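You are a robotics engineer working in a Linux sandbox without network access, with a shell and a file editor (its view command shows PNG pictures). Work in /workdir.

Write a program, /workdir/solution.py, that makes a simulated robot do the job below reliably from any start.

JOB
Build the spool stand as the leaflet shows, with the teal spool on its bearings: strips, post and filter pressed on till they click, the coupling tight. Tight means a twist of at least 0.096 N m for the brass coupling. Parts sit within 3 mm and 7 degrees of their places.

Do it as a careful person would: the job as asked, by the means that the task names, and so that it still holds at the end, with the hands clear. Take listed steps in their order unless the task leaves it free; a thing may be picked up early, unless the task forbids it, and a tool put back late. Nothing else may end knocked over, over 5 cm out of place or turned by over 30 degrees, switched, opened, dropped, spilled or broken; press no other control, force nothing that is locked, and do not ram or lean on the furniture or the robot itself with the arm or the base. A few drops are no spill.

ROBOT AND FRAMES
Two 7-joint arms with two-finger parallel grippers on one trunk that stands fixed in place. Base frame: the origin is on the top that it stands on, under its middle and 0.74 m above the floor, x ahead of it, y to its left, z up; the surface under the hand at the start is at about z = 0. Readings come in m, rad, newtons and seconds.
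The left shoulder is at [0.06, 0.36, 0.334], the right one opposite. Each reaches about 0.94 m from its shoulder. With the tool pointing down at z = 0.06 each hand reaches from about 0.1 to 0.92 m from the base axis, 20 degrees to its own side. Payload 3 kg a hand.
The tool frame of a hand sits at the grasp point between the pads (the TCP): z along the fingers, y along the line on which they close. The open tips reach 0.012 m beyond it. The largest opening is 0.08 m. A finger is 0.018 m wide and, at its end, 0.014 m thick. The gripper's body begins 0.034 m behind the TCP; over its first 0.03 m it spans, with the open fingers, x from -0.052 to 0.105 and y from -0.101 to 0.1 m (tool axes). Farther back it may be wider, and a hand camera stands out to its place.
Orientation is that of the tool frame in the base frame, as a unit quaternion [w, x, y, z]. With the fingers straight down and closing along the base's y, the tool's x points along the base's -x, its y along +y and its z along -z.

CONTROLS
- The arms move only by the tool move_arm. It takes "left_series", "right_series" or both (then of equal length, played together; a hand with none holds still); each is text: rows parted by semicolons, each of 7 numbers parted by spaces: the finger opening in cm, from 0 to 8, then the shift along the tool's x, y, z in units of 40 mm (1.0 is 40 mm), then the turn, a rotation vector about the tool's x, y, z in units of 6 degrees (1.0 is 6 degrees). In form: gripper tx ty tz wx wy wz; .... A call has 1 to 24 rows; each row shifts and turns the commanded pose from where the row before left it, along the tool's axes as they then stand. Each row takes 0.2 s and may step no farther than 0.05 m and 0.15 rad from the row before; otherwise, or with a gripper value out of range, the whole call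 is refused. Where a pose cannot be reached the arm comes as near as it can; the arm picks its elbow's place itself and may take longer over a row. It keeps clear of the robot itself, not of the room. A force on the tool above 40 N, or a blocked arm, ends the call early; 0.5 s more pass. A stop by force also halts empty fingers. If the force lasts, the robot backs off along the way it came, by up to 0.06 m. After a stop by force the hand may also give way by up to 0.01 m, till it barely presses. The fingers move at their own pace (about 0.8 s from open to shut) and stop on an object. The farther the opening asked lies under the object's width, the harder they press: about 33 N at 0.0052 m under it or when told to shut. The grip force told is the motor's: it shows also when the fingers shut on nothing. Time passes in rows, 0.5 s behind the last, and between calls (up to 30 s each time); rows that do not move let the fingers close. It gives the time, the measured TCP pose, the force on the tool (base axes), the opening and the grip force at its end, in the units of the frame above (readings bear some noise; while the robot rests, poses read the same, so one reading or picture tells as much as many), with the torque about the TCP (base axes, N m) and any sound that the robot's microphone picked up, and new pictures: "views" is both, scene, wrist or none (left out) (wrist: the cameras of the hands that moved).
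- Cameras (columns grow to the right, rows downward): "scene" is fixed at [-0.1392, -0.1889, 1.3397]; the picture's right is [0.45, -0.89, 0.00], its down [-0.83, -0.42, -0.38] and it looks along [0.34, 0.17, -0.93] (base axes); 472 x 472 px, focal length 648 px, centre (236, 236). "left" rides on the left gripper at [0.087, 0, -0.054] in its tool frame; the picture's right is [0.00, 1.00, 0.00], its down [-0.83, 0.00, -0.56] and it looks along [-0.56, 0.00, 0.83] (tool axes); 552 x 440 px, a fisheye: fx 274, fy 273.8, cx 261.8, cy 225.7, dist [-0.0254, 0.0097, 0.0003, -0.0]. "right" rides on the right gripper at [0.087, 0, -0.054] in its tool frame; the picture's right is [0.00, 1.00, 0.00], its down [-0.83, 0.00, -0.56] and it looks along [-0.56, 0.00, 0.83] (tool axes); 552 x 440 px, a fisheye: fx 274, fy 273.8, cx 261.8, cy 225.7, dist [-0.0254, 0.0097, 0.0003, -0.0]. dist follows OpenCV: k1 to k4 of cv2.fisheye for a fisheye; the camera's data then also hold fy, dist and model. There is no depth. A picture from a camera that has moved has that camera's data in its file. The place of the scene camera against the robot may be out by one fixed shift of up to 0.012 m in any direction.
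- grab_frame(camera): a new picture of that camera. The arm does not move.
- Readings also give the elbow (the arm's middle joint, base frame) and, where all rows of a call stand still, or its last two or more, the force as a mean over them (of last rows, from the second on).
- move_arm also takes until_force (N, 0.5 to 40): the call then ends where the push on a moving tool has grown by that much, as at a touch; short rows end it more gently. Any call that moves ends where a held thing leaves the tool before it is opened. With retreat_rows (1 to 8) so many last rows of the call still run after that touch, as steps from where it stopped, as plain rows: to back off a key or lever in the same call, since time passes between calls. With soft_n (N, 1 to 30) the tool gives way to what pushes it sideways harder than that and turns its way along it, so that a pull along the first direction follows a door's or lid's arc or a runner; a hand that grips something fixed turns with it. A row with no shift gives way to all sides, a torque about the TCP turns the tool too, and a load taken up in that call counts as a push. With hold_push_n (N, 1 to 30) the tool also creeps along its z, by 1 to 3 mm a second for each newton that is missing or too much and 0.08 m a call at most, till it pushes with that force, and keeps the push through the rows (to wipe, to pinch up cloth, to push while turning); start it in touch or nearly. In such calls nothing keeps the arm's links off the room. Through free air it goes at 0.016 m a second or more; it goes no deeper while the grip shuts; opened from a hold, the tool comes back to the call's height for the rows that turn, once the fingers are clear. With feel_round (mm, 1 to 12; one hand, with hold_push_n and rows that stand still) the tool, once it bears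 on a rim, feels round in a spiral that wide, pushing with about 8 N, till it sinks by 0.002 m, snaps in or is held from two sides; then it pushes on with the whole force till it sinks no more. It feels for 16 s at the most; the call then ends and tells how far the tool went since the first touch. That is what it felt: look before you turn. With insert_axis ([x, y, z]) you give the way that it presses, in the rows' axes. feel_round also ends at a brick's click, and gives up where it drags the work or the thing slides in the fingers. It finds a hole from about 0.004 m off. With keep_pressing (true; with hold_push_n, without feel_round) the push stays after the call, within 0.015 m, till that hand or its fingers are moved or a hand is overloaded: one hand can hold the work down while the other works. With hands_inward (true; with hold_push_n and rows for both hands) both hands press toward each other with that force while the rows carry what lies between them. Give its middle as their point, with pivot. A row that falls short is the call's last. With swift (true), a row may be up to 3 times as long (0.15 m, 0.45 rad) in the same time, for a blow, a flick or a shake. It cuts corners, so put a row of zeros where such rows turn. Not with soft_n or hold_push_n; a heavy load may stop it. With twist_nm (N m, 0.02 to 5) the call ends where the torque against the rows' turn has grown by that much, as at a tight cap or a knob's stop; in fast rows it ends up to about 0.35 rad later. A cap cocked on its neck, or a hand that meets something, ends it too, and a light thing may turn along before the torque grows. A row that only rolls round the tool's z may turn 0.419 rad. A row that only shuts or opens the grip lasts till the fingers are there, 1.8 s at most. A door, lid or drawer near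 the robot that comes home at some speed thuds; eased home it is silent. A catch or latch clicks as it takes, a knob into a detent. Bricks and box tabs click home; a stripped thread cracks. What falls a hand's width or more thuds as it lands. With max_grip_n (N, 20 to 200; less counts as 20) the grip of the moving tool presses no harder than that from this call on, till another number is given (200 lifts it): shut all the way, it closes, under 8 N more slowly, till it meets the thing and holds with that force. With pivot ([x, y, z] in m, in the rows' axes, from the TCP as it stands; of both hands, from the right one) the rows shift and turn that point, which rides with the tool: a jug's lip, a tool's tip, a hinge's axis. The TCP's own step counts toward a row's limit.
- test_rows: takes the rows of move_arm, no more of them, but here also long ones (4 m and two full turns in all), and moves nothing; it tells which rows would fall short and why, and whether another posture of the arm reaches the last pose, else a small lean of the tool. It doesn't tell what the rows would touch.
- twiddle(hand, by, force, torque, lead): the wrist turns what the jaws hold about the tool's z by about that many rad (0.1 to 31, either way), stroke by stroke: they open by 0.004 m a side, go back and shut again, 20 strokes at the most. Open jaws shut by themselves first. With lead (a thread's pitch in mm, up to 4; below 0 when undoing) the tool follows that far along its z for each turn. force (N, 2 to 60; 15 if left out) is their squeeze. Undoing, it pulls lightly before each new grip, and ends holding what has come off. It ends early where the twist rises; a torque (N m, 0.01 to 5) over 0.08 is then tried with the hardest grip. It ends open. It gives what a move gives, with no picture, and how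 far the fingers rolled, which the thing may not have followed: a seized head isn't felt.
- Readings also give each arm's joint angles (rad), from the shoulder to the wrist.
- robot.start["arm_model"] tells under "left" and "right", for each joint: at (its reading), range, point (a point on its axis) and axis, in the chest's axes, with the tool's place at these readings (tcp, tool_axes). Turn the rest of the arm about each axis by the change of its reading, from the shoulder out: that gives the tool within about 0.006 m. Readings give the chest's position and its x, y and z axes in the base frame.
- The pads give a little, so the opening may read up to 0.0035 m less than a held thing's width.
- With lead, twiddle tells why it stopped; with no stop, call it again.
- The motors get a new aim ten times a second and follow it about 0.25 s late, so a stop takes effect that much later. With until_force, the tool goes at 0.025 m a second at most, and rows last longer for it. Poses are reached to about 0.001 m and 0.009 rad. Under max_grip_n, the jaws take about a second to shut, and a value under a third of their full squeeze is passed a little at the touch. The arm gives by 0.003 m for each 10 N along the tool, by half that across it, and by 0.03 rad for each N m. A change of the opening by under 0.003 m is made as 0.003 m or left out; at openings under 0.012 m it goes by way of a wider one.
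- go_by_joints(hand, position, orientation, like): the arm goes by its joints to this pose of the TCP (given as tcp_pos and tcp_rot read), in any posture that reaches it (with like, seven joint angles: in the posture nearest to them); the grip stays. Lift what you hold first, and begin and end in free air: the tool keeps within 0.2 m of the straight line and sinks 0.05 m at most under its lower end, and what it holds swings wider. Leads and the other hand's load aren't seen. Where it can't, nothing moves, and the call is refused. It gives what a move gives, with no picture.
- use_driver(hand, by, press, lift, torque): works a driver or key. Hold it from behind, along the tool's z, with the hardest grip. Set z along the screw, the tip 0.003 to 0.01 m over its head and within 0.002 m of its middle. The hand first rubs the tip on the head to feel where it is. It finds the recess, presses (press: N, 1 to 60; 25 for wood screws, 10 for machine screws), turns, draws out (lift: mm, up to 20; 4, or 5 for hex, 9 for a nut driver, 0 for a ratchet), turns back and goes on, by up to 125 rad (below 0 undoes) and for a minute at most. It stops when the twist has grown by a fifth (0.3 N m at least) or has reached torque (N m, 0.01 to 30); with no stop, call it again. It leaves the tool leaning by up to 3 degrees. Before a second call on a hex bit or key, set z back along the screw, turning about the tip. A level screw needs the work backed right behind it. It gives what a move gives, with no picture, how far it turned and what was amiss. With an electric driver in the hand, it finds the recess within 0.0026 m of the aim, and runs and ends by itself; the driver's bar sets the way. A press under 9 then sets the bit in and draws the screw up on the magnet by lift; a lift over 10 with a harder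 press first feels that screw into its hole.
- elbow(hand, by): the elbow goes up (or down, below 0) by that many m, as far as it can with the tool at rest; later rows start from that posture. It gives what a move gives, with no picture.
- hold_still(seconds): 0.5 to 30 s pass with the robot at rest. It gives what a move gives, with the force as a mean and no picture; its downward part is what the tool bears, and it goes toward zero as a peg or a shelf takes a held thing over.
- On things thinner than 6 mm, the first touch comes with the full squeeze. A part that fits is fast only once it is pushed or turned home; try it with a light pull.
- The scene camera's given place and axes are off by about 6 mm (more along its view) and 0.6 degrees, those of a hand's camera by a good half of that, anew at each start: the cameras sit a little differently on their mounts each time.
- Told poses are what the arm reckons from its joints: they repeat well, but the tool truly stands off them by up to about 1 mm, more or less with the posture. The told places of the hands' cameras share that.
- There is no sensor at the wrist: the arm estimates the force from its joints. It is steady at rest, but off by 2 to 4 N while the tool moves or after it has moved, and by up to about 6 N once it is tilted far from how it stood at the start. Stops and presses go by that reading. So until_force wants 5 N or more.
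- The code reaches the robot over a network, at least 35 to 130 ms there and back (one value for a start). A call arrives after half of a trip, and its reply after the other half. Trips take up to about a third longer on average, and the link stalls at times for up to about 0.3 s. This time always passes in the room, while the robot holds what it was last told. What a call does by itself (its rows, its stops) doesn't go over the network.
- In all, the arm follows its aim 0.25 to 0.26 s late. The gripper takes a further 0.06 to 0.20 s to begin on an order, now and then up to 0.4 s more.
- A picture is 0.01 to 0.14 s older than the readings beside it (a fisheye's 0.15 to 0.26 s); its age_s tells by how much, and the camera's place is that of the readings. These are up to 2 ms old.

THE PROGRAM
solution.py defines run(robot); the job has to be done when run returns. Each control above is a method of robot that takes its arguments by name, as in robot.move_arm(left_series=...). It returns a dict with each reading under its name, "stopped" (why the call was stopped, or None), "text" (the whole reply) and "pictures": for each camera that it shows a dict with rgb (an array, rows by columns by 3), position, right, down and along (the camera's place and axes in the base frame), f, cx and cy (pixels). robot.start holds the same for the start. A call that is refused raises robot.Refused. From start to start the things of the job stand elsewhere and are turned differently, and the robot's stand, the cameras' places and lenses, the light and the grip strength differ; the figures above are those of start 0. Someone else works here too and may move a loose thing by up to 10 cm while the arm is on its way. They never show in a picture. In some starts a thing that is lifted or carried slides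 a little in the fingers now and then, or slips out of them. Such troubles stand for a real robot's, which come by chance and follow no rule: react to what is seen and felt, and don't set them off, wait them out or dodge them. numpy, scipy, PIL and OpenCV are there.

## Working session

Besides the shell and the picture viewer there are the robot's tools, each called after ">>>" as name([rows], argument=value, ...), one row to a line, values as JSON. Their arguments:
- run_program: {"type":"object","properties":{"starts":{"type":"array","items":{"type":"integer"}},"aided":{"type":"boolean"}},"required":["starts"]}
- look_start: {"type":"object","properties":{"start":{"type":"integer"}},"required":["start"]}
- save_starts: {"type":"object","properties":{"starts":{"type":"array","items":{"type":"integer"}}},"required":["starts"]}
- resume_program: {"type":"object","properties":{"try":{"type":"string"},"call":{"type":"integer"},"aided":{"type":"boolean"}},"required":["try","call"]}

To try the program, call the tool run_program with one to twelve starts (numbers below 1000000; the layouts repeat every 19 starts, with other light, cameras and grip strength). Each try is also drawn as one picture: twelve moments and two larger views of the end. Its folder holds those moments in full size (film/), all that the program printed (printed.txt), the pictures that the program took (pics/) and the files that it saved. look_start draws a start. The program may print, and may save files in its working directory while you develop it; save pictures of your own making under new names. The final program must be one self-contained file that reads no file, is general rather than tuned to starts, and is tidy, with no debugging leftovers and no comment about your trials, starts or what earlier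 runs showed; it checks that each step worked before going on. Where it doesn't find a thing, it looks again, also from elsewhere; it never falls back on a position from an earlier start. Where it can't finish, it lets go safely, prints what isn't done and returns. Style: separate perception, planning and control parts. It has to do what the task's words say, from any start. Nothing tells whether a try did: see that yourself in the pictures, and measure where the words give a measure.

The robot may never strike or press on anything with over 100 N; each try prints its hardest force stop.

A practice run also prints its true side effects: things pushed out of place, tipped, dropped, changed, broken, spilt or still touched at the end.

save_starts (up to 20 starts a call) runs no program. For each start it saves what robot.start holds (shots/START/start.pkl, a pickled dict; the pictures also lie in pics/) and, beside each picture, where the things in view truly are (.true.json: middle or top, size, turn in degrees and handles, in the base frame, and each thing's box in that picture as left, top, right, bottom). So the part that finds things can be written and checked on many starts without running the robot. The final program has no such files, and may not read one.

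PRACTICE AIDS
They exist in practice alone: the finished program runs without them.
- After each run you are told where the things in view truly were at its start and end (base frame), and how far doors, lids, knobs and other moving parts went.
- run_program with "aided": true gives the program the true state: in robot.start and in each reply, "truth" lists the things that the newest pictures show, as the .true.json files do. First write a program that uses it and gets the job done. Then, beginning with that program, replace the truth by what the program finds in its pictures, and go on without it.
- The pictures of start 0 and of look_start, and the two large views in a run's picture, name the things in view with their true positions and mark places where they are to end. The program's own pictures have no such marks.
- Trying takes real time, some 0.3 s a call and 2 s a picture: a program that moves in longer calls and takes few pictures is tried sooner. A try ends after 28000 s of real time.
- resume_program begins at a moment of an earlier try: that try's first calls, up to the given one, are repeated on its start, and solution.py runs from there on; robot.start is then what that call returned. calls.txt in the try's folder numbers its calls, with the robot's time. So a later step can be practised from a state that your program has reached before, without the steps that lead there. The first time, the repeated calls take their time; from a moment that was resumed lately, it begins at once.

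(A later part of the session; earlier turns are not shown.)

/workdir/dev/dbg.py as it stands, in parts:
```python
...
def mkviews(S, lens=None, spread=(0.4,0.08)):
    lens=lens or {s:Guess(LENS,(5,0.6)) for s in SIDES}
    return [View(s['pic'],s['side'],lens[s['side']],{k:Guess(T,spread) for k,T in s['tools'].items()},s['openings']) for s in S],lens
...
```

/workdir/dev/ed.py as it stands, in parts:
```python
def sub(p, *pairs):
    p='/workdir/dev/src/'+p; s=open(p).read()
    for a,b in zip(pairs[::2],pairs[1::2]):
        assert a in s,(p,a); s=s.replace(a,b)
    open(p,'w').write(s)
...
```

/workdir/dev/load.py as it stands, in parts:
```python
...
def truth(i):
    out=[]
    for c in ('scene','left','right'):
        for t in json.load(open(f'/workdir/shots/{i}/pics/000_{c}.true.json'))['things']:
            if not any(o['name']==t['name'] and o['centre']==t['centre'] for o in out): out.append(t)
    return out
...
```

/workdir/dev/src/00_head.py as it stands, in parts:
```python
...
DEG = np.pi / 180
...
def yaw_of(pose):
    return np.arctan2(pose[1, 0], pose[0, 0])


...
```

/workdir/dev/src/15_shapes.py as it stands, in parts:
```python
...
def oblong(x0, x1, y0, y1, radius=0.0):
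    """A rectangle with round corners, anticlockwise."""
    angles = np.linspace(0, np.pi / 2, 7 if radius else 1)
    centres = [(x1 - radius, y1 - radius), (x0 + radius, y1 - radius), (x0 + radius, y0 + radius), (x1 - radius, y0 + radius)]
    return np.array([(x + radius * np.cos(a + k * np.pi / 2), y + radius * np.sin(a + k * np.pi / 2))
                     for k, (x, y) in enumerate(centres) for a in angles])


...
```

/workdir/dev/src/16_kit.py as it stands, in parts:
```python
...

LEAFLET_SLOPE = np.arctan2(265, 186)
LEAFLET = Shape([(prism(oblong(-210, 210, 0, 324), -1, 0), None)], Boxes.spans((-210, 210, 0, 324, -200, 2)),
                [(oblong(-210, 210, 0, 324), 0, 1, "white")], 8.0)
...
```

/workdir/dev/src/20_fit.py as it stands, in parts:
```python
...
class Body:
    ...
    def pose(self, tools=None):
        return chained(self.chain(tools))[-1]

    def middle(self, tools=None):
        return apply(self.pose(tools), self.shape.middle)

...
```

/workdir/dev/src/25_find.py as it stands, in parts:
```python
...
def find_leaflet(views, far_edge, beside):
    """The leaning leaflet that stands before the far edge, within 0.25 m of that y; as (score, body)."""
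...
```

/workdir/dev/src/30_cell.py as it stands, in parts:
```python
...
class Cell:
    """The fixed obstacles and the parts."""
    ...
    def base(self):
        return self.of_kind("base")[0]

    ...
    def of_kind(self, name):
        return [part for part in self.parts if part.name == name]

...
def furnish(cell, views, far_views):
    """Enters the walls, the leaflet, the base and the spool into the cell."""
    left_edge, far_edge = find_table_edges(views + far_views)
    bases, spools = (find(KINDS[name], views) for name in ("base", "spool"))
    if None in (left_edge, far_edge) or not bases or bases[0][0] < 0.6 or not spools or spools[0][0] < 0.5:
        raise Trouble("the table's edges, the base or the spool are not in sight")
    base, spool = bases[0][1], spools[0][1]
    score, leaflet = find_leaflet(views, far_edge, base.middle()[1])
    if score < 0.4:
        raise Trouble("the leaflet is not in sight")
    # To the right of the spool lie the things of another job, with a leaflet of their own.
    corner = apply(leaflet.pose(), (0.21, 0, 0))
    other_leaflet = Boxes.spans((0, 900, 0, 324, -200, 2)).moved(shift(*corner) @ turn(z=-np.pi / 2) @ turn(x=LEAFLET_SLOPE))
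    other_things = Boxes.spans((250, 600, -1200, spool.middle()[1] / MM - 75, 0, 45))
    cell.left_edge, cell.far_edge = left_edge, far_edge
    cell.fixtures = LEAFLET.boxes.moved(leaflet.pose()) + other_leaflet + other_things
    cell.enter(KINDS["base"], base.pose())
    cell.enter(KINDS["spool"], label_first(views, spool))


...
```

```bash
cd /workdir; cat dev/harness.py; echo ------; cat dev/mock.py; echo -----; cat dev/pview.py; cat dev/brief.sh dev/last.sh dev/par.sh
```

```text
# ---- dev harness ----
import pickle, time, os, traceback
np.set_printoptions(precision=3, suppress=True, linewidth=170)
_log = None
CALLS = [0]; TROUBLES = [0]; MAX_TROUBLES = 3
def log(*a):
    global _log
    if _log is None: _log = open('log.txt', 'w')
    print(f"[{CALLS[0]}]", *a, file=_log, flush=True)
exec(open('/workdir/dev/dbg.py').read())
_call = Link.call
def _logged(self, name, **kw):
    try:
        r = _call(self, name, **kw)
    except Trouble as t:
        log('REFUSED', name, t, {k: np.round(v, 3) if isinstance(v, list) else v for k, v in kw.items()}, [np.round(self.readings[s + '_joint angles'], 2) for s in SIDES]); raise
    CALLS[0] += 1
    if name not in ('grab_frame', 'hold_still'):
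        sd = kw.get('hand') or ('left' if 'left_series' in kw else 'right')
        extra = [l for l in r['text'].split('\n') if l and not l.startswith(('left_', 'right_', 'clock', 'chest', 'truth', 'head', 'stopped')) and 'joints allow' not in l]
        opts = {k: v for k, v in kw.items() if k not in ('left_series', 'right_series', 'position', 'orientation', 'like', 'hand')}
        miss = np.abs(np.array(r[sd + '_joint angles']) - kw['like']).max() if 'like' in kw else 0
        log(f"  t={r['clock']:.1f}", name[:4], sd[0], np.round(np.array(r[sd + '_tcp_pos']) / MM, 1), 'F', np.round(r[sd + '_wrist_force'], 1), f"w{r[sd + '_gripper_width'] / MM:.1f} g{r[sd + '_grasp_force']:.0f}", opts or '', f"miss{miss:.2f}" if miss > 0.1 else '', r['stopped'] or '', *extra)
    return r
Link.call = _logged
_look = Crew.look
def _looked(self, *sides, **kw):
    V = _look(self, *sides, **kw)
    for v in V:
        v.tag = f"{CALLS[0]:04d}_{v.side}"
    return V
Crew.look = _looked
_View = View.__init__
def _vinit(self, picture, *a):
    _View(self, picture, *a); self.picture = picture
View.__init__ = _vinit
def dump_views(name, V, crew):
    pickle.dump(dict(S=[dict(pic=v.picture, side=v.side, tools={s: t.prior for s, t in v.tools.items()}, openings=v.openings) for v in V], state=state_of(crew)), open(name + '.pkl', 'wb'))
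def save_im(name, im): cv2.imwrite(name + '.png', np.ascontiguousarray(im[..., ::-1]))
def state_of(crew):
    c = crew.cell
    return dict(le=c.left_edge, fe=c.far_edge, fx=(c.fixtures.poses, c.fixtures.halves), calls=CALLS[0], fitted={k: c.parts.index(p) for k, p in c.fitted.items()}, stands=(c.stands.poses, c.stands.halves), hints=c.hints, workplace=c.workplace, done=c.done, troubles=crew.troubles, ways={s: a.way_out for s, a in crew.arms.items()},
                origins=[p.origin and (p.origin[0].side, all_grasps(p).index(p.origin[0].grasp), p.origin[1]) for p in c.parts],
                priors=[p.place.prior for p in c.parts], grasps=[p.grasp and all_grasps(p).index(p.grasp) for p in c.parts], rng=pickle.dumps(crew.rng),
                parts=[(p.kind.name, c.parts.index(p.carrier) if isinstance(p.carrier, Body) else p.carrier, p.place.pose, p.place.spread) for p in c.parts],
                lenses={s: (l.pose, l.spread) for s, l in crew.lenses.items()}, arms={s: (a.aim, a.grip) for s, a in crew.arms.items()},
                readings={k: v for k, v in crew.link.readings.items() if k not in ('pictures', 'truth')})
def checkpoint(crew, name):
    pickle.dump(state_of(crew), open(f'ck_{name}.pkl', 'wb')); log('CHECKPOINT', name)
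def restored(robot, path):
    d = pickle.load(open(path, 'rb'))
    robot_start = dict(d['readings']); robot_start.update(robot.start)
    class R:
        start = robot_start
        def __getattr__(self, k): return getattr(robot, k)
    crew = Crew(R()); restore_state(crew, d); CALLS[0] = d['calls']
    for s, (aim, grip) in d['arms'].items(): crew.arms[s].aim, crew.arms[s].grip = aim, grip
    return crew
def guarded(body):
    def run(robot):
        box = {}
        try:
            body(robot, box)
        except Exception as e:
            log(traceback.format_exc()); print('failed:', e)
            if 'crew' in box: checkpoint(box['crew'], 'fail')
    return run
_fit = fit
SAVE_FITS = [True]
def fit(views, bodies, others=(), reaches=(9, 5, 2.5, 2)):
    edges = _fit(views, bodies, others, reaches)
    import inspect
    who = [f.function for f in inspect.stack()[1:4]]
    if SAVE_FITS[0] and 'find' not in who and 'find_leaflet' not in who and 0 < len(views) <= 4 and 'revise' not in who and all(hasattr(v, 'tag') for v in views):
        os.makedirs('fits', exist_ok=True)
        for v in views:
            try: save_im('fits/' + v.tag, draw(v, edges, 560))
            except Exception as e: log('draw', e)
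        pickle.dump(dict(S=[dict(pic=v.picture, side=v.side, tools={s: t.prior for s, t in v.tools.items()}, openings=v.openings) for v in views], state=state_of(CREW[0]), truth=CREW[0].link.readings.get('truth')), open('fits/' + views[-1].tag + '.pkl', 'wb'))
        log('   fit', *[f"{getattr(b, 'name', '?')[:2]} {agreement(edges, b):.2f} n{sum(len(e.index) for e in edges if e.body is b)} {np.round(b.place.offset() / np.repeat([MM, DEG], 3), 1) if b.name != 'bearing' or b.carrier in SIDES or len(bodies) == 1 else ''}" for b in bodies if hasattr(b, 'name')], *[s[0] + str(np.round(t.offset()[:3] / MM, 1)) for s, t in views[-1].tools.items() if t.spread.max() > 1e-6 and len(views) > 1])
    return edges
CREW = [None]
_Crew = Crew.__init__
def _cinit(self, robot):
    _Crew(self, robot); CREW[0] = self
Crew.__init__ = _cinit

NAMES = dict(base='stand base', frame='side frame', bearing='ball bearing', strip='cover strip', post='guide post', coupling='brass coupling', filter='dust filter', spool='teal')
_sight = Crew.sight
def _sighted(self, sides, parts, trusted):
    V = _sight(self, sides, parts, trusted); T = self.link.readings.get('truth'); out = []
    for p in parts if T else ():
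        m = p.middle(V[0].tools); c = [np.array(t['centre']) for t in T if NAMES[p.name] in t['name']]
        if c: out.append(f"{p.name}{np.round((m - min(c, key=lambda x: np.linalg.norm(x - m))) / MM, 1)}")
    if out: log('   err', *out)
    return V
Crew.sight = _sighted
def traced(name):
    f = globals()[name]
    def g(*a, **k):
        log('>>', name, *[getattr(x, 'step', None) or getattr(x, 'name', None) or (x if isinstance(x, (tuple, str)) else '') or (f"{x.side} tilt{x.grasp.tilt} c{x.cost:.1f}" if isinstance(x, Pick) else f"tilt{x.tilt} {np.round(x.pose[:3, 3] / MM)}" if isinstance(x, Grasp) else '') for x in a[1:]])
        if name == 'back_off' and TROUBLES[0] >= MAX_TROUBLES and len(CREW[0].cell.done) < 12: raise SystemError('early stop')
        if name in ('do_step', 'place_base', 'back_off'): checkpoint(CREW[0], f'{CALLS[0]:04d}')
        try: return f(*a, **k)
        except Trouble as t:
            if not getattr(t, 'told', 0): t.told = 1; TROUBLES[0] += 1; log('TROUBLE', t, '@', '<'.join(f'{x.name}:{x.lineno}' for x in traceback.extract_tb(t.__traceback__)[::-1] if x.name not in ('g', '_logged', '_sighted')))
            raise
    globals()[name] = g
for _n in 'do_step place_base back_off review pick_up lay slide hand_over put_back take_stock look_at'.split(): traced(_n)
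_revise = revise
def revise(cell, views):
    if views: dump_views('rev_' + views[-1].tag, views, CREW[0])
    b = cell.base.pose(); _revise(cell, views); log('   revise base', pp(inverse(b) @ cell.base.pose()))
_bring = Job.bring
def _brought(self):
    checkpoint(self.crew, f'{CALLS[0]:04d}'); log('>> bring', self.seat.step, self.arm.side, f'tilt{self.fitting.hold.tilt} c{self.fitting.cost:.1f}'); _bring(self)
Job.bring = _brought
_lose = Cell.lose
def _lost(self, part, near): log('LOSE', part.name, np.round(near, 3)); _lose(self, part, near)
Cell.lose = _lost
_enter = Cell.enter
def _entered(self, kind, pose): log('enter', kind.name, pp(pose)); return _enter(self, kind, pose)
Cell.enter = _entered
_run = run
def run(robot):
    import glob
    global Crew, take_stock
    t0 = time.time()
    if robot.start['clock'] > 0:
        me = os.getcwd().rsplit('_start', 1)[1]
        for f in sorted(glob.glob(f'/workdir/runs/*_start{me}/ck_[0-9]*.pkl'), reverse=True):
            r = pickle.load(open(f, 'rb'))['readings']
            if -0.3 < robot.start['clock'] - r['clock'] < 31 and max(np.abs(np.subtract(r[s + '_tcp_pos'], robot.start[s + '_tcp_pos'])).max() for s in SIDES) < 2e-3: break
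        else: return print('no checkpoint', robot.start['clock'])
        crew = restored(robot, f); log('from', f); crew.was_troubled = crew.troubles and 'back_off' in open(os.path.dirname(f) + '/log.txt').read().split('CHECKPOINT ' + f[-8:-4])[0][-200:]
        Crew = lambda robot: crew
        def take_stock(crew):
            if crew.was_troubled or any(a.way_out for a in crew.arms.values()): persist(crew, recover)
    try: _run(robot)
    except Exception as e:
        log(traceback.format_exc()); print('crashed:', repr(e))
    checkpoint(CREW[0], f'{CALLS[0]:04d}'); log('END', len(CREW[0].cell.done), f'{time.time() - t0:.0f}s'); print('done', len(CREW[0].cell.done), 'calls', CALLS[0])
------
exec(open('/workdir/dev/load.py').read())
import types,traceback
S=dict(calls=0,zmax=0,gap=9,notes=[],step=None,width=0.0266,strokes=0)
def put(arm,q):
    T=arm.kinematics.tool(q); r=arm.link.readings; s=arm.side
    r[s+'_joint angles']=q; r[s+'_tcp_pos']=T[:3,3]; r[s+'_tcp_rot']=np.roll(Rotation.from_matrix(T[:3,:3]).as_quat(),1)
    S['zmax']=max(S['zmax'],T[2,3])
    o=CREW.arms[OTHER[s]]; a,b=(x.kinematics.balls(x.kinematics.frames(x.joints))[0] for x in (arm,o))
    g=(np.linalg.norm(a[:,None]-b,axis=-1)-LINK_BALLS[:,4:]-LINK_BALLS[:,4]).min()
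    if g<S['gap']: S['gap']=g; S['where']=S['step']
def play(self,poses,grips=None,**o):
    S['calls']+=1
    Q=self.kinematics.follow(self.joints,poses,0 if grips else 0.03)
    if Q is None and os.environ.get('V'):
        q=self.joints
        for k,p in enumerate(poses):
            n=self.kinematics.follow(q,[p],0.03)
            if n is None: sys.stdout.write(f"OOR {S['step']} {self.side} {k}/{len(poses)} q0 {self.joints.round(2)} q {q.round(2)} slack {self.kinematics.slack(q):.2f} {p[:3,3].round(3)}\n"); break
            q=n[0]
    if Q is None: raise Trouble('mock: out of reach '+'<'.join(f.name for f in traceback.extract_stack()[-3:-7:-1]))
    for q in Q: put(self,q)
    self.aim=poses[-1]
    if grips:
        self.grip=grips[-1]; self.link.readings[self.side+'_gripper_width']=self.grip or S['width']; S['width']=0.0266; self.link.clicks+=1
    self.link.clicks+=o.get('until_force',0)>20
    return dict(stopped=None)
def swing(self,path):
    for p in path:
        S['calls']+=int(np.ceil(np.abs((p-self.joints)/[0.7,0.6,0.9,0.7,1.2,1.0,1.8]).max()))
        for q in np.linspace(self.joints,p,12): put(self,q)
    self.aim=self.pose
def twiddle(self,a,t,p):
    self.play(between(self.aim,self.aim@turn(z=a),1,.12)); S['strokes']+=1; return S['strokes']>2
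Arm.play,Arm.swing,Arm.twiddle=play,swing,twiddle
def sight(self,sides,parts,trusted): S['calls']+=1+len(sides); return [types.SimpleNamespace(tools=self.tools(trusted))]
Crew.sight=sight; Crew.look=lambda self,*s,**k:[]
Job.verify=lambda *a:None; revise=turn_round=lambda *a:None
_grip=grip
def grip(arm,part,g): S['width']=g.width; _grip(arm,part,g)
_watch=Job.bring
def watch(self):
    _watch(self)
    if len(self.cameras)<2: S['notes'].append('nowatch '+self.seat.name[:2])
Job.bring=watch
_do=do_step
def do_step(crew,step): S['step']=step; _do(crew,step)
import os
if os.environ.get('V'):
    _pp=plan_path
    def plan_path(cl,a,b,rng,*aa,**k):
        t=time.time(); r=_pp(cl,a,b,rng,*aa,**k)
        if not r and k.get('wanted'):
            if 'make_way' not in [f.name for f in traceback.extract_stack()]: pickle.dump((cl,a,b),open(f"/workdir/tmp/pp_{i}_{S['step'] and S['step'][0]}.pkl",'wb'))
            K=cl.kinematics; ('make_way' not in [f.name for f in traceback.extract_stack()]) and sys.stdout.write(f"{S['step']} {'<'.join(f.name for f in traceback.extract_stack()[-2:-6:-1])} sh{K.shoulder[1]:.1f} {K.tool(a)[:3,3].round(2)}->{K.tool(b)[:3,3].round(2)} {(cl.of(np.array([a,b]))/MM).round().tolist()} dq{(b-a).round(1)} {time.time()-t:.0f}s\n")
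        return r
if os.environ.get('V'):
    _cw=Crew.clear_the_way
    def cw(self,side,goal,then):
        try: _cw(self,side,goal,then)
        except NoWay:
            o=OTHER[side]; L=self.clearance_now(o,[goal,*then]); g=L.from_other_arm(self.waiting_postures[o])
            sys.stdout.write(f"CLEAR {S['step']} {side} {self.arms[side].pose[:3,3].round(2)}->{self.kinematics[side].tool(goal)[:3,3].round(2)} other {self.arms[o].pose[:3,3].round(2)} best {g.max()/MM:.0f} {(self.clearance(side).of(np.array([self.arms[side].joints,goal]))[:,0]/MM).round()} {bool(_pp(self.clearance(side),self.arms[side].joints,goal,self.rng))}\n")
            pickle.dump((self.clearance_now(side),self.arms[side].joints,goal),open(f"/workdir/tmp/cw_{i}.pkl",'wb')); raise
    Crew.clear_the_way=cw
if os.environ.get('V'):
    _g=Crew.gather
    def gat(self,*goals):
        try: _g(self,*goals)
        except NoWay:
            (s1,q1,_),(s2,q2,_)=goals; c=self.clearance_now(s1,q2)
            sys.stdout.write(f"GATHER {S['step']} {s1} {(c.of(q1)/MM).round()} {(self.clearance_now(s2,q1).of(q2)/MM).round()}\n"); pickle.dump((c,q1,q1),open(f"/workdir/tmp/ga_{i}.pkl",'wb')); raise
    Crew.gather=gat
for a in sys.argv[1:]:
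    i,_,seed=a.partition('.'); i=int(i)
    S.update(calls=0,zmax=0,gap=9,notes=[],step=None,strokes=0); t=time.time()
    crew=CREW=Crew(types.SimpleNamespace(start=start(i))); crew.cell=cell_of(i); crew.rng=np.random.default_rng(int(seed or 0))
    if seed:
        for _ in range(200):
            p=crew.cell.base if int(seed)%2 else crew.rng.choice(crew.cell.lying()); keep=p.place.pose; an=crew.rng.uniform(0,7)
            T=shift(*crew.rng.uniform(.05,.1)*np.array([np.cos(an),np.sin(an)]))@keep
            if p.shape.boxes.moved(T).gaps(crew.cell.obstacles([p],Boxes())).min()>.008: p.place.pose=T; break
    print=lambda *a:S['notes'].append(f"{S['step']} "+' '.join(map(str,a)))
    try:
        while len(crew.cell.done)<len(STEPS): persist(crew,do_next_step)
    except Trouble as e: print('GIVEUP',e); pickle.dump((crew.cell,{s:(a.joints,a.opening) for s,a in crew.arms.items()},S['step']),open(f'/workdir/tmp/gu_{a}.pkl','wb'))
    except Exception: print(traceback.format_exc()[-420:])
    del print
    S['notes']=list(dict.fromkeys(S['notes'])); print(a,'done',len(crew.cell.done),'calls',S['calls'],f"zmax {S['zmax']:.2f} gap {S['gap']/MM:.0f}@{S.get('where')} {time.time()-t:.0f}s",*S['notes'],sep=' ',flush=True)
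-----
exec(open('/workdir/dev/load.py').read())
def pview(cl,qs,name='a'):
    ims=[]
    for ax in ((1,0),(1,2),(0,2)):
        im=np.full((480,520,3),255,np.uint8)
        def px(p):
            p=np.asarray(p); u=p[...,ax[0]]; v=p[...,ax[1]]
            u=260-u*480 if ax[0]==1 else 100+u*480
            return np.stack([u,440-(v+(.1 if ax[1]==0 else 0))*480],-1).astype(np.int32)
        def boxes(B,c):
            for P,h in zip(B.poses,B.halves):
                if h.max()>.7: continue
                cs=apply(P,np.array(list(itertools.product((-1,1),repeat=3)))*h)
                cv2.polylines(im,[cv2.convexHull(px(cs))],True,c,1)
        boxes(cl.things,(150,150,150)); boxes(cl.far_hand,(255,0,0))
        for b in cl.far_balls: cv2.circle(im,tuple(map(int,px(b[:3]))),int(b[3]*480),(255,0,0),1)
        for q,c in zip(qs,((0,160,0),(0,0,255),(200,0,200))):
            f=cl.kinematics.frames(q); boxes(cl.hand.moved(f[0,7]),c)
            for b,r in zip(cl.kinematics.balls(f)[0],LINK_BALLS[:,4]): cv2.circle(im,tuple(map(int,px(b))),int(r*480),c,1)
        ims.append(im)
    cv2.imwrite(f'/workdir/tmp/{name}.png',np.hstack(ims)[...,::-1])
if __name__=='__main__':
    cl,a,b=pickle.load(open(sys.argv[1],'rb')); pview(cl,[a,b]); print(a,b)
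    W=np.linspace(a,b,21); print((cl.of(W)/MM).round().T)
    e=plan_escape(cl,b,np.random.default_rng(0),.035); print((cl.of(np.array(e))/MM).round().T)
#!/bin/bash
# brief.sh start.. : the main events of the newest run of each start
for s in "$@"; do d=$(ls -d /workdir/runs/*_start$s | tail -1); echo "== $d"
grep -E 'TROUBLE|LOSE|REFUSED|END|Error|thud|crack|>> (lay|slide|put_back)|NOTE' $d/log.txt | sed 's/  */ /g' | cut -c1-230; done
#!/bin/bash
# last.sh start [from call] [to call] [width] : log of the newest run of that start
d=$(ls -d /workdir/runs/*_start$1 | tail -1); echo $d
awk -v n=${2:-0} -v m=${3:-99999} '/^\[[0-9]+\]/{c=substr($1,2)+0} c>=n && c<=m' $d/log.txt | grep -v '^ *[~^]*$' | sed "s#stopped in row \([0-9]*\) ([a-z]* hand): the force on the tool changed by as much as was asked; the commanded pose now lies on the row.s line, as far along as the tool got#STOP\1#g; s/  */ /g; s/\[ /[/g; s/ \]/]/g" | cut -c1-${4:-200}
#!/bin/bash
# par.sh script args.. : runs the script on the args in two halves
export OMP_NUM_THREADS=1 OPENBLAS_NUM_THREADS=1; s=$1; shift
printf '%s\n' "$@" | xargs -P2 -n1 python3 $s 2>&1
```

```bash
cd /workdir; cat dev/load.py; cat dev/mkcells.py; ls data; cat dev/ed.py
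```

```text
import glob,pickle,json,time,sys
sys.path.insert(0,'/workdir/dev')
for _f in sorted(glob.glob('/workdir/dev/src/*.py')): exec(compile(open(_f).read(),_f,'exec'))
np.set_printoptions(precision=3,suppress=True,linewidth=170)
from vis import wr,grid,gain
def start(i): return pickle.load(open(f'/workdir/shots/{i}/start.pkl','rb'))
def truth(i):
    out=[]
    for c in ('scene','left','right'):
        for t in json.load(open(f'/workdir/shots/{i}/pics/000_{c}.true.json'))['things']:
            if not any(o['name']==t['name'] and o['centre']==t['centre'] for o in out): out.append(t)
    return out
exec(open('/workdir/dev/dbg.py').read())
def offline(path):
    d=pickle.load(open(path,'rb'))
    class R: start=d['readings']
    crew=Crew(R()); restore_state(crew,d)
    for s,(aim,grip) in d['arms'].items(): crew.arms[s].aim,crew.arms[s].grip=aim,grip
    return crew
exec(open('dev/load.py').read())
out={}
for i in range(19):
    S=pickle.load(open(f'data/survey{i}.pkl','rb')); V,_=mkviews(S)
    cell=Cell(S[0]['tools']); furnish(cell,V[2:],V[:2])
    for k,n in (('frame',2),('strip',2),('post',1),('bearing',4),('filter',1),('coupling',1)):
        f=loose_parts(cell,KINDS[k],V[2:],n)
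        T=truth(i); nm={'frame':'side frame','bearing':'ball bearing'}.get(k,k)
        d=[min([np.linalg.norm(b.middle()[:2]-t['centre'][:2]) for t in T if nm in t['name']],default=9) for b in f]
        if len(f)<n or max(d)>0.012: print(i,k,d,[np.round(b.middle(),3) for b in f])
    out[i]=dict(le=cell.left_edge,fe=cell.far_edge,fx=(cell.fixtures.poses,cell.fixtures.halves),parts=[(p.kind.name,p.pose()) for p in cell.parts])
pickle.dump(out,open('data/cells.pkl','wb'))
cells.pkl
survey0.pkl
survey1.pkl
survey10.pkl
survey11.pkl
survey12.pkl
survey13.pkl
survey14.pkl
survey15.pkl
survey16.pkl
survey17.pkl
survey18.pkl
survey2.pkl
survey3.pkl
survey4.pkl
survey5.pkl
survey6.pkl
survey7.pkl
survey8.pkl
survey9.pkl
def sub(p, *pairs):
    p='/workdir/dev/src/'+p; s=open(p).read()
    for a,b in zip(pairs[::2],pairs[1::2]):
        assert a in s,(p,a); s=s.replace(a,b)
    open(p,'w').write(s)
def cut(p,a,b,new):
    p='/workdir/dev/src/'+p; s=open(p).read(); i=s.index(a); j=s.index(b,i) if b else len(s)
    open(p,'w').write(s[:i]+new+s[j:])
```

```bash
cd /workdir; cat dev/dbg.py
```

```text
def told_lens(pic, tool):
    return inverse(tool) @ pose_of(np.stack([pic['right'],pic['down'],pic['along']],1), pic['position'])
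def draw(view, edges, zoom=2, box=None, pad=25):
    im=np.clip(view.image*110,0,255).astype(np.uint8)
    es=[e for e in edges if e.view is view]
    if box is None and es:
        P=np.vstack([view.project(e.points()) for e in es]); lo=np.maximum(P.min(0)-pad,0).astype(int); hi=np.minimum(P.max(0)+pad,view.size).astype(int)
    elif box is None: lo,hi=np.zeros(2,int),view.size
    else: lo,hi=np.array(box[:2]),np.array(box[2:])
    if zoom>20: zoom=zoom/max(hi-lo)
    im=cv2.resize(im[lo[1]:hi[1],lo[0]:hi[0]],None,fx=zoom,fy=zoom,interpolation=cv2.INTER_CUBIC)
    for e in es:
        P=view.project(e.points()); ok=e.agreeing()
        for p,f,o,c in zip(P,e.found,ok,e.contrast):
            a=((p-lo+.5)*zoom-.5); b=((f-lo+.5)*zoom-.5)
            if c>MIN_CONTRAST: cv2.line(im,tuple((a*16).astype(int)),tuple((b*16).astype(int)),(255,255,0),1,cv2.LINE_AA,4)
            cv2.circle(im,tuple((a*16).astype(int)),18,(0,255,0) if o else (255,0,0),-1,cv2.LINE_AA,4)
    return im
def pp(T): return f"[{T[0,3]/MM:7.2f} {T[1,3]/MM:7.2f} {T[2,3]/MM:7.2f}] r{np.round(rotvec(T)/DEG,2)}"
def off(g): o=g.offset(); return f"{np.round(o[:3]/MM,2)}mm {np.round(o[3:]/DEG,2)}deg"
def mkviews(S, lens=None, spread=(0.4,0.08)):
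    lens=lens or {s:Guess(LENS,(5,0.6)) for s in SIDES}
    return [View(s['pic'],s['side'],lens[s['side']],{k:Guess(T,spread) for k,T in s['tools'].items()},s['openings']) for s in S],lens
def show(v): return np.clip(v.image*110,0,255).astype(np.uint8)
def cell_of(i):
    d=pickle.load(open('/workdir/data/cells.pkl','rb'))[i]
    c=Cell({'left':np.eye(4)}); c.left_edge,c.far_edge,c.fixtures=d['le'],d['fe'],Boxes(*d['fx']); [c.enter(KINDS[k],T if k!='spool' or T[1,2]<0 else T@turn(y=np.pi)) for k,T in d['parts']]
    return c
def all_grasps(p): h = HANDLING[p.name]; return h.holds + h.picks + h.spares + h.slides
def restore_state(crew, d):
    c = crew.cell
    if 'rng' in d: crew.rng = pickle.loads(d['rng'])
    c.left_edge, c.far_edge, c.fixtures = d['le'], d['fe'], Boxes(*d['fx'])
    c.parts = [Part(KINDS[k], T) for k, _, T, _ in d['parts']]
    for p, (_, car, T, sp) in zip(c.parts, d['parts']):
        p.carrier = c.parts[car] if isinstance(car, int) else car; p.place.spread = sp
    if 'fitted' in d:
        c.fitted = {k: c.parts[i] for k, i in d['fitted'].items()}; c.stands = Boxes(*d['stands']); c.hints = d['hints']; c.workplace = d.get('workplace')
        for p, g, pr in zip(c.parts, d['grasps'], d['priors']):
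            p.grasp = None if g is None else all_grasps(p)[g]; p.place.prior = pr
        for k, p in c.fitted.items():
            keep = p.place.pose; prior = p.place.prior; c.seat(p, seat_of(c, k)); p.place.pose = keep
            if p.name != 'frame': p.place.prior = prior
    if 'done' in d:
        import types
        c.done = d['done']; crew.troubles = d['troubles']
        for p, o in zip(c.parts, d['origins']): p.origin = o and (types.SimpleNamespace(side=o[0], grasp=all_grasps(p)[o[1]]), o[2])
        for s, w in d['ways'].items() if hasattr(crew, 'arms') else (): crew.arms[s].way_out = w
    for s, (T, sp) in d['lenses'].items(): crew.lenses[s] = Guess(T, (0, 0)); crew.lenses[s].spread = sp
def load_views(path, spread=(0.4,0.08)):
    d = pickle.load(open(path, 'rb'))
    class C: pass
    crew = C(); crew.cell = Cell({'left': np.eye(4)}); crew.lenses = {}
    restore_state(crew, d['state'])
    return crew, mkviews(d['S'], crew.lenses, spread)[0]
```

View /workdir/start0/pics/000_scene.png

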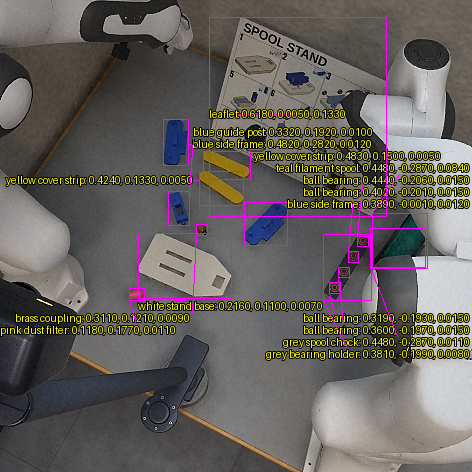

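```bash
cd /workdir; export OMP_NUM_THREADS=1 OPENBLAS_NUM_THREADS=1; python3 - <<'E'
exec(open('dev/ed.py').read())
sub('16_kit.py','LEAFLET_SLOPE = np.arctan2(265, 186)','LEAFLET_SLOPE = np.arcsin(265 / 297)','oblong(-210, 210, 0, 324)','oblong(-210, 210, 0, 297)','(-210, 210, 0, 324, -200, 2)','(-210, 210, 0, 297, -200, 2)')
sub('30_cell.py','(0, 900, 0, 324, -200, 2)','(0, 900, 0, 297, -200, 2)')
E
cat > dev/mkcells.py <<'E'
exec(open('dev/load.py').read())
old=pickle.load(open('data/cells.pkl','rb'))
for i in range(19):
    S=pickle.load(open(f'data/survey{i}.pkl','rb')); V,_=mkviews(S)
    cell=Cell(S[0]['tools']); furnish(cell,V[2:],V[:2])
    sc,L=find_leaflet(V[2:],cell.far_edge,cell.base.middle()[1])
    T=[t for t in truth(i) if t['name']=='leaflet']
    t=min(T,key=lambda t:abs(t['centre'][1]-L.pose()[1,3]))
    print(i,f"{sc:.2f}",(L.pose()[:2,3]-t['centre'][:2]).round(3),round(yaw_of(L.pose())/DEG+90,1),t['centre'],t['size'],t.get('turn'),f"le {cell.left_edge:.2f} fe {cell.far_edge:.2f} spool",cell.of_kind('spool')[0].middle().round(2))
    old[i]['fx']=(cell.fixtures.poses,cell.fixtures.halves)
pickle.dump(old,open('data/cells.pkl','wb'))
E
python3 dev/mkcells.py
```

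```text
0 0.90 [-0.099  0.001] -2.2 [0.618, 0.005, 0.133] [0.42, 0.193, 0.265] None le 0.52 fe 0.73 spool [ 0.45 -0.29  0.08]
1 0.87 [-0.094  0.003] 0.1 [0.634, -0.02, 0.133] [0.42, 0.193, 0.265] None le 0.54 fe 0.74 spool [ 0.38 -0.27  0.08]
2 0.91 [-0.097 -0.001] -1.0 [0.623, -0.024, 0.133] [0.42, 0.193, 0.265] None le 0.53 fe 0.74 spool [ 0.29 -0.28  0.08]
3 0.90 [-0.1    0.001] -1.5 [0.617, -0.002, 0.133] [0.42, 0.193, 0.265] None le 0.53 fe 0.74 spool [ 0.35 -0.26  0.08]Traceback (most recent call last):
  File "/workdir/dev/mkcells.py", line 8, in <module>
    t=min(T,key=lambda t:abs(t['centre'][1]-L.pose()[1,3]))
ValueError: min() iterable argument is empty
```

```bash
cd /workdir; export OMP_NUM_THREADS=1 OPENBLAS_NUM_THREADS=1; sed -i "s/    t=min(T,key=lambda t:abs(t\['centre'\]\[1\]-L.pose()\[1,3\]))/    t=min(T,key=lambda t:abs(t['centre'][1]-L.pose()[1,3]),default=dict(centre=[0,0,0]))/; s/t\['centre'\],t\['size'\],t.get('turn'),//" dev/mkcells.py; python3 dev/mkcells.py
```

```text
0 0.90 [-0.099  0.001] -2.2 le 0.52 fe 0.73 spool [ 0.45 -0.29  0.08]
1 0.87 [-0.094  0.003] 0.1 le 0.54 fe 0.74 spool [ 0.38 -0.27  0.08]
2 0.91 [-0.097 -0.001] -1.0 le 0.53 fe 0.74 spool [ 0.29 -0.28  0.08]
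3 0.90 [-0.1    0.001] -1.5 le 0.53 fe 0.74 spool [ 0.35 -0.26  0.08]
4 0.94 [ 0.536 -0.023] 0.0 le 0.53 fe 0.74 spool [ 0.43 -0.26  0.08]
5 0.91 [-0.094 -0.   ] 0.2 le 0.53 fe 0.74 spool [ 0.38 -0.29  0.08]
6 0.88 [-0.095  0.001] -0.2 le 0.53 fe 0.74 spool [ 0.39 -0.3   0.08]
7 0.91 [-0.092 -0.002] 0.9 le 0.53 fe 0.75 spool [ 0.37 -0.25  0.08]
8 0.88 [-0.098 -0.007] 1.8 le 0.63 fe 0.74 spool [ 0.24 -0.18  0.08]
9 0.90 [-0.094  0.001] -1.4 le 0.57 fe 0.69 spool [ 0.35 -0.2   0.08]
10 0.91 [-0.098  0.001] -0.1 le 0.53 fe 0.74 spool [ 0.4  -0.28  0.08]
11 0.86 [-0.099 -0.003] 1.7 le 0.53 fe 0.73 spool [ 0.34 -0.27  0.08]
12 0.88 [-0.095  0.002] -2.4 le 0.53 fe 0.74 spool [ 0.4  -0.25  0.08]
13 0.87 [-0.095 -0.002] 0.3 le 0.53 fe 0.69 spool [ 0.3  -0.3   0.08]
14 0.92 [-0.094 -0.002] 0.1 le 0.54 fe 0.74 spool [ 0.32 -0.28  0.08]
15 0.87 [-0.1   -0.002] -1.2 le 0.52 fe 0.74 spool [ 0.33 -0.26  0.08]
16 0.95 [-0.094  0.   ] -1.5 le 0.52 fe 0.74 spool [ 0.34 -0.28  0.08]
17 0.92 [-0.099 -0.004] 1.2 le 0.92 fe 0.74 spool [0.38 0.11 0.08]
18 0.94 [0.534 0.014] 1.3 le 0.53 fe 0.74 spool [ 0.43 -0.3   0.08]
```

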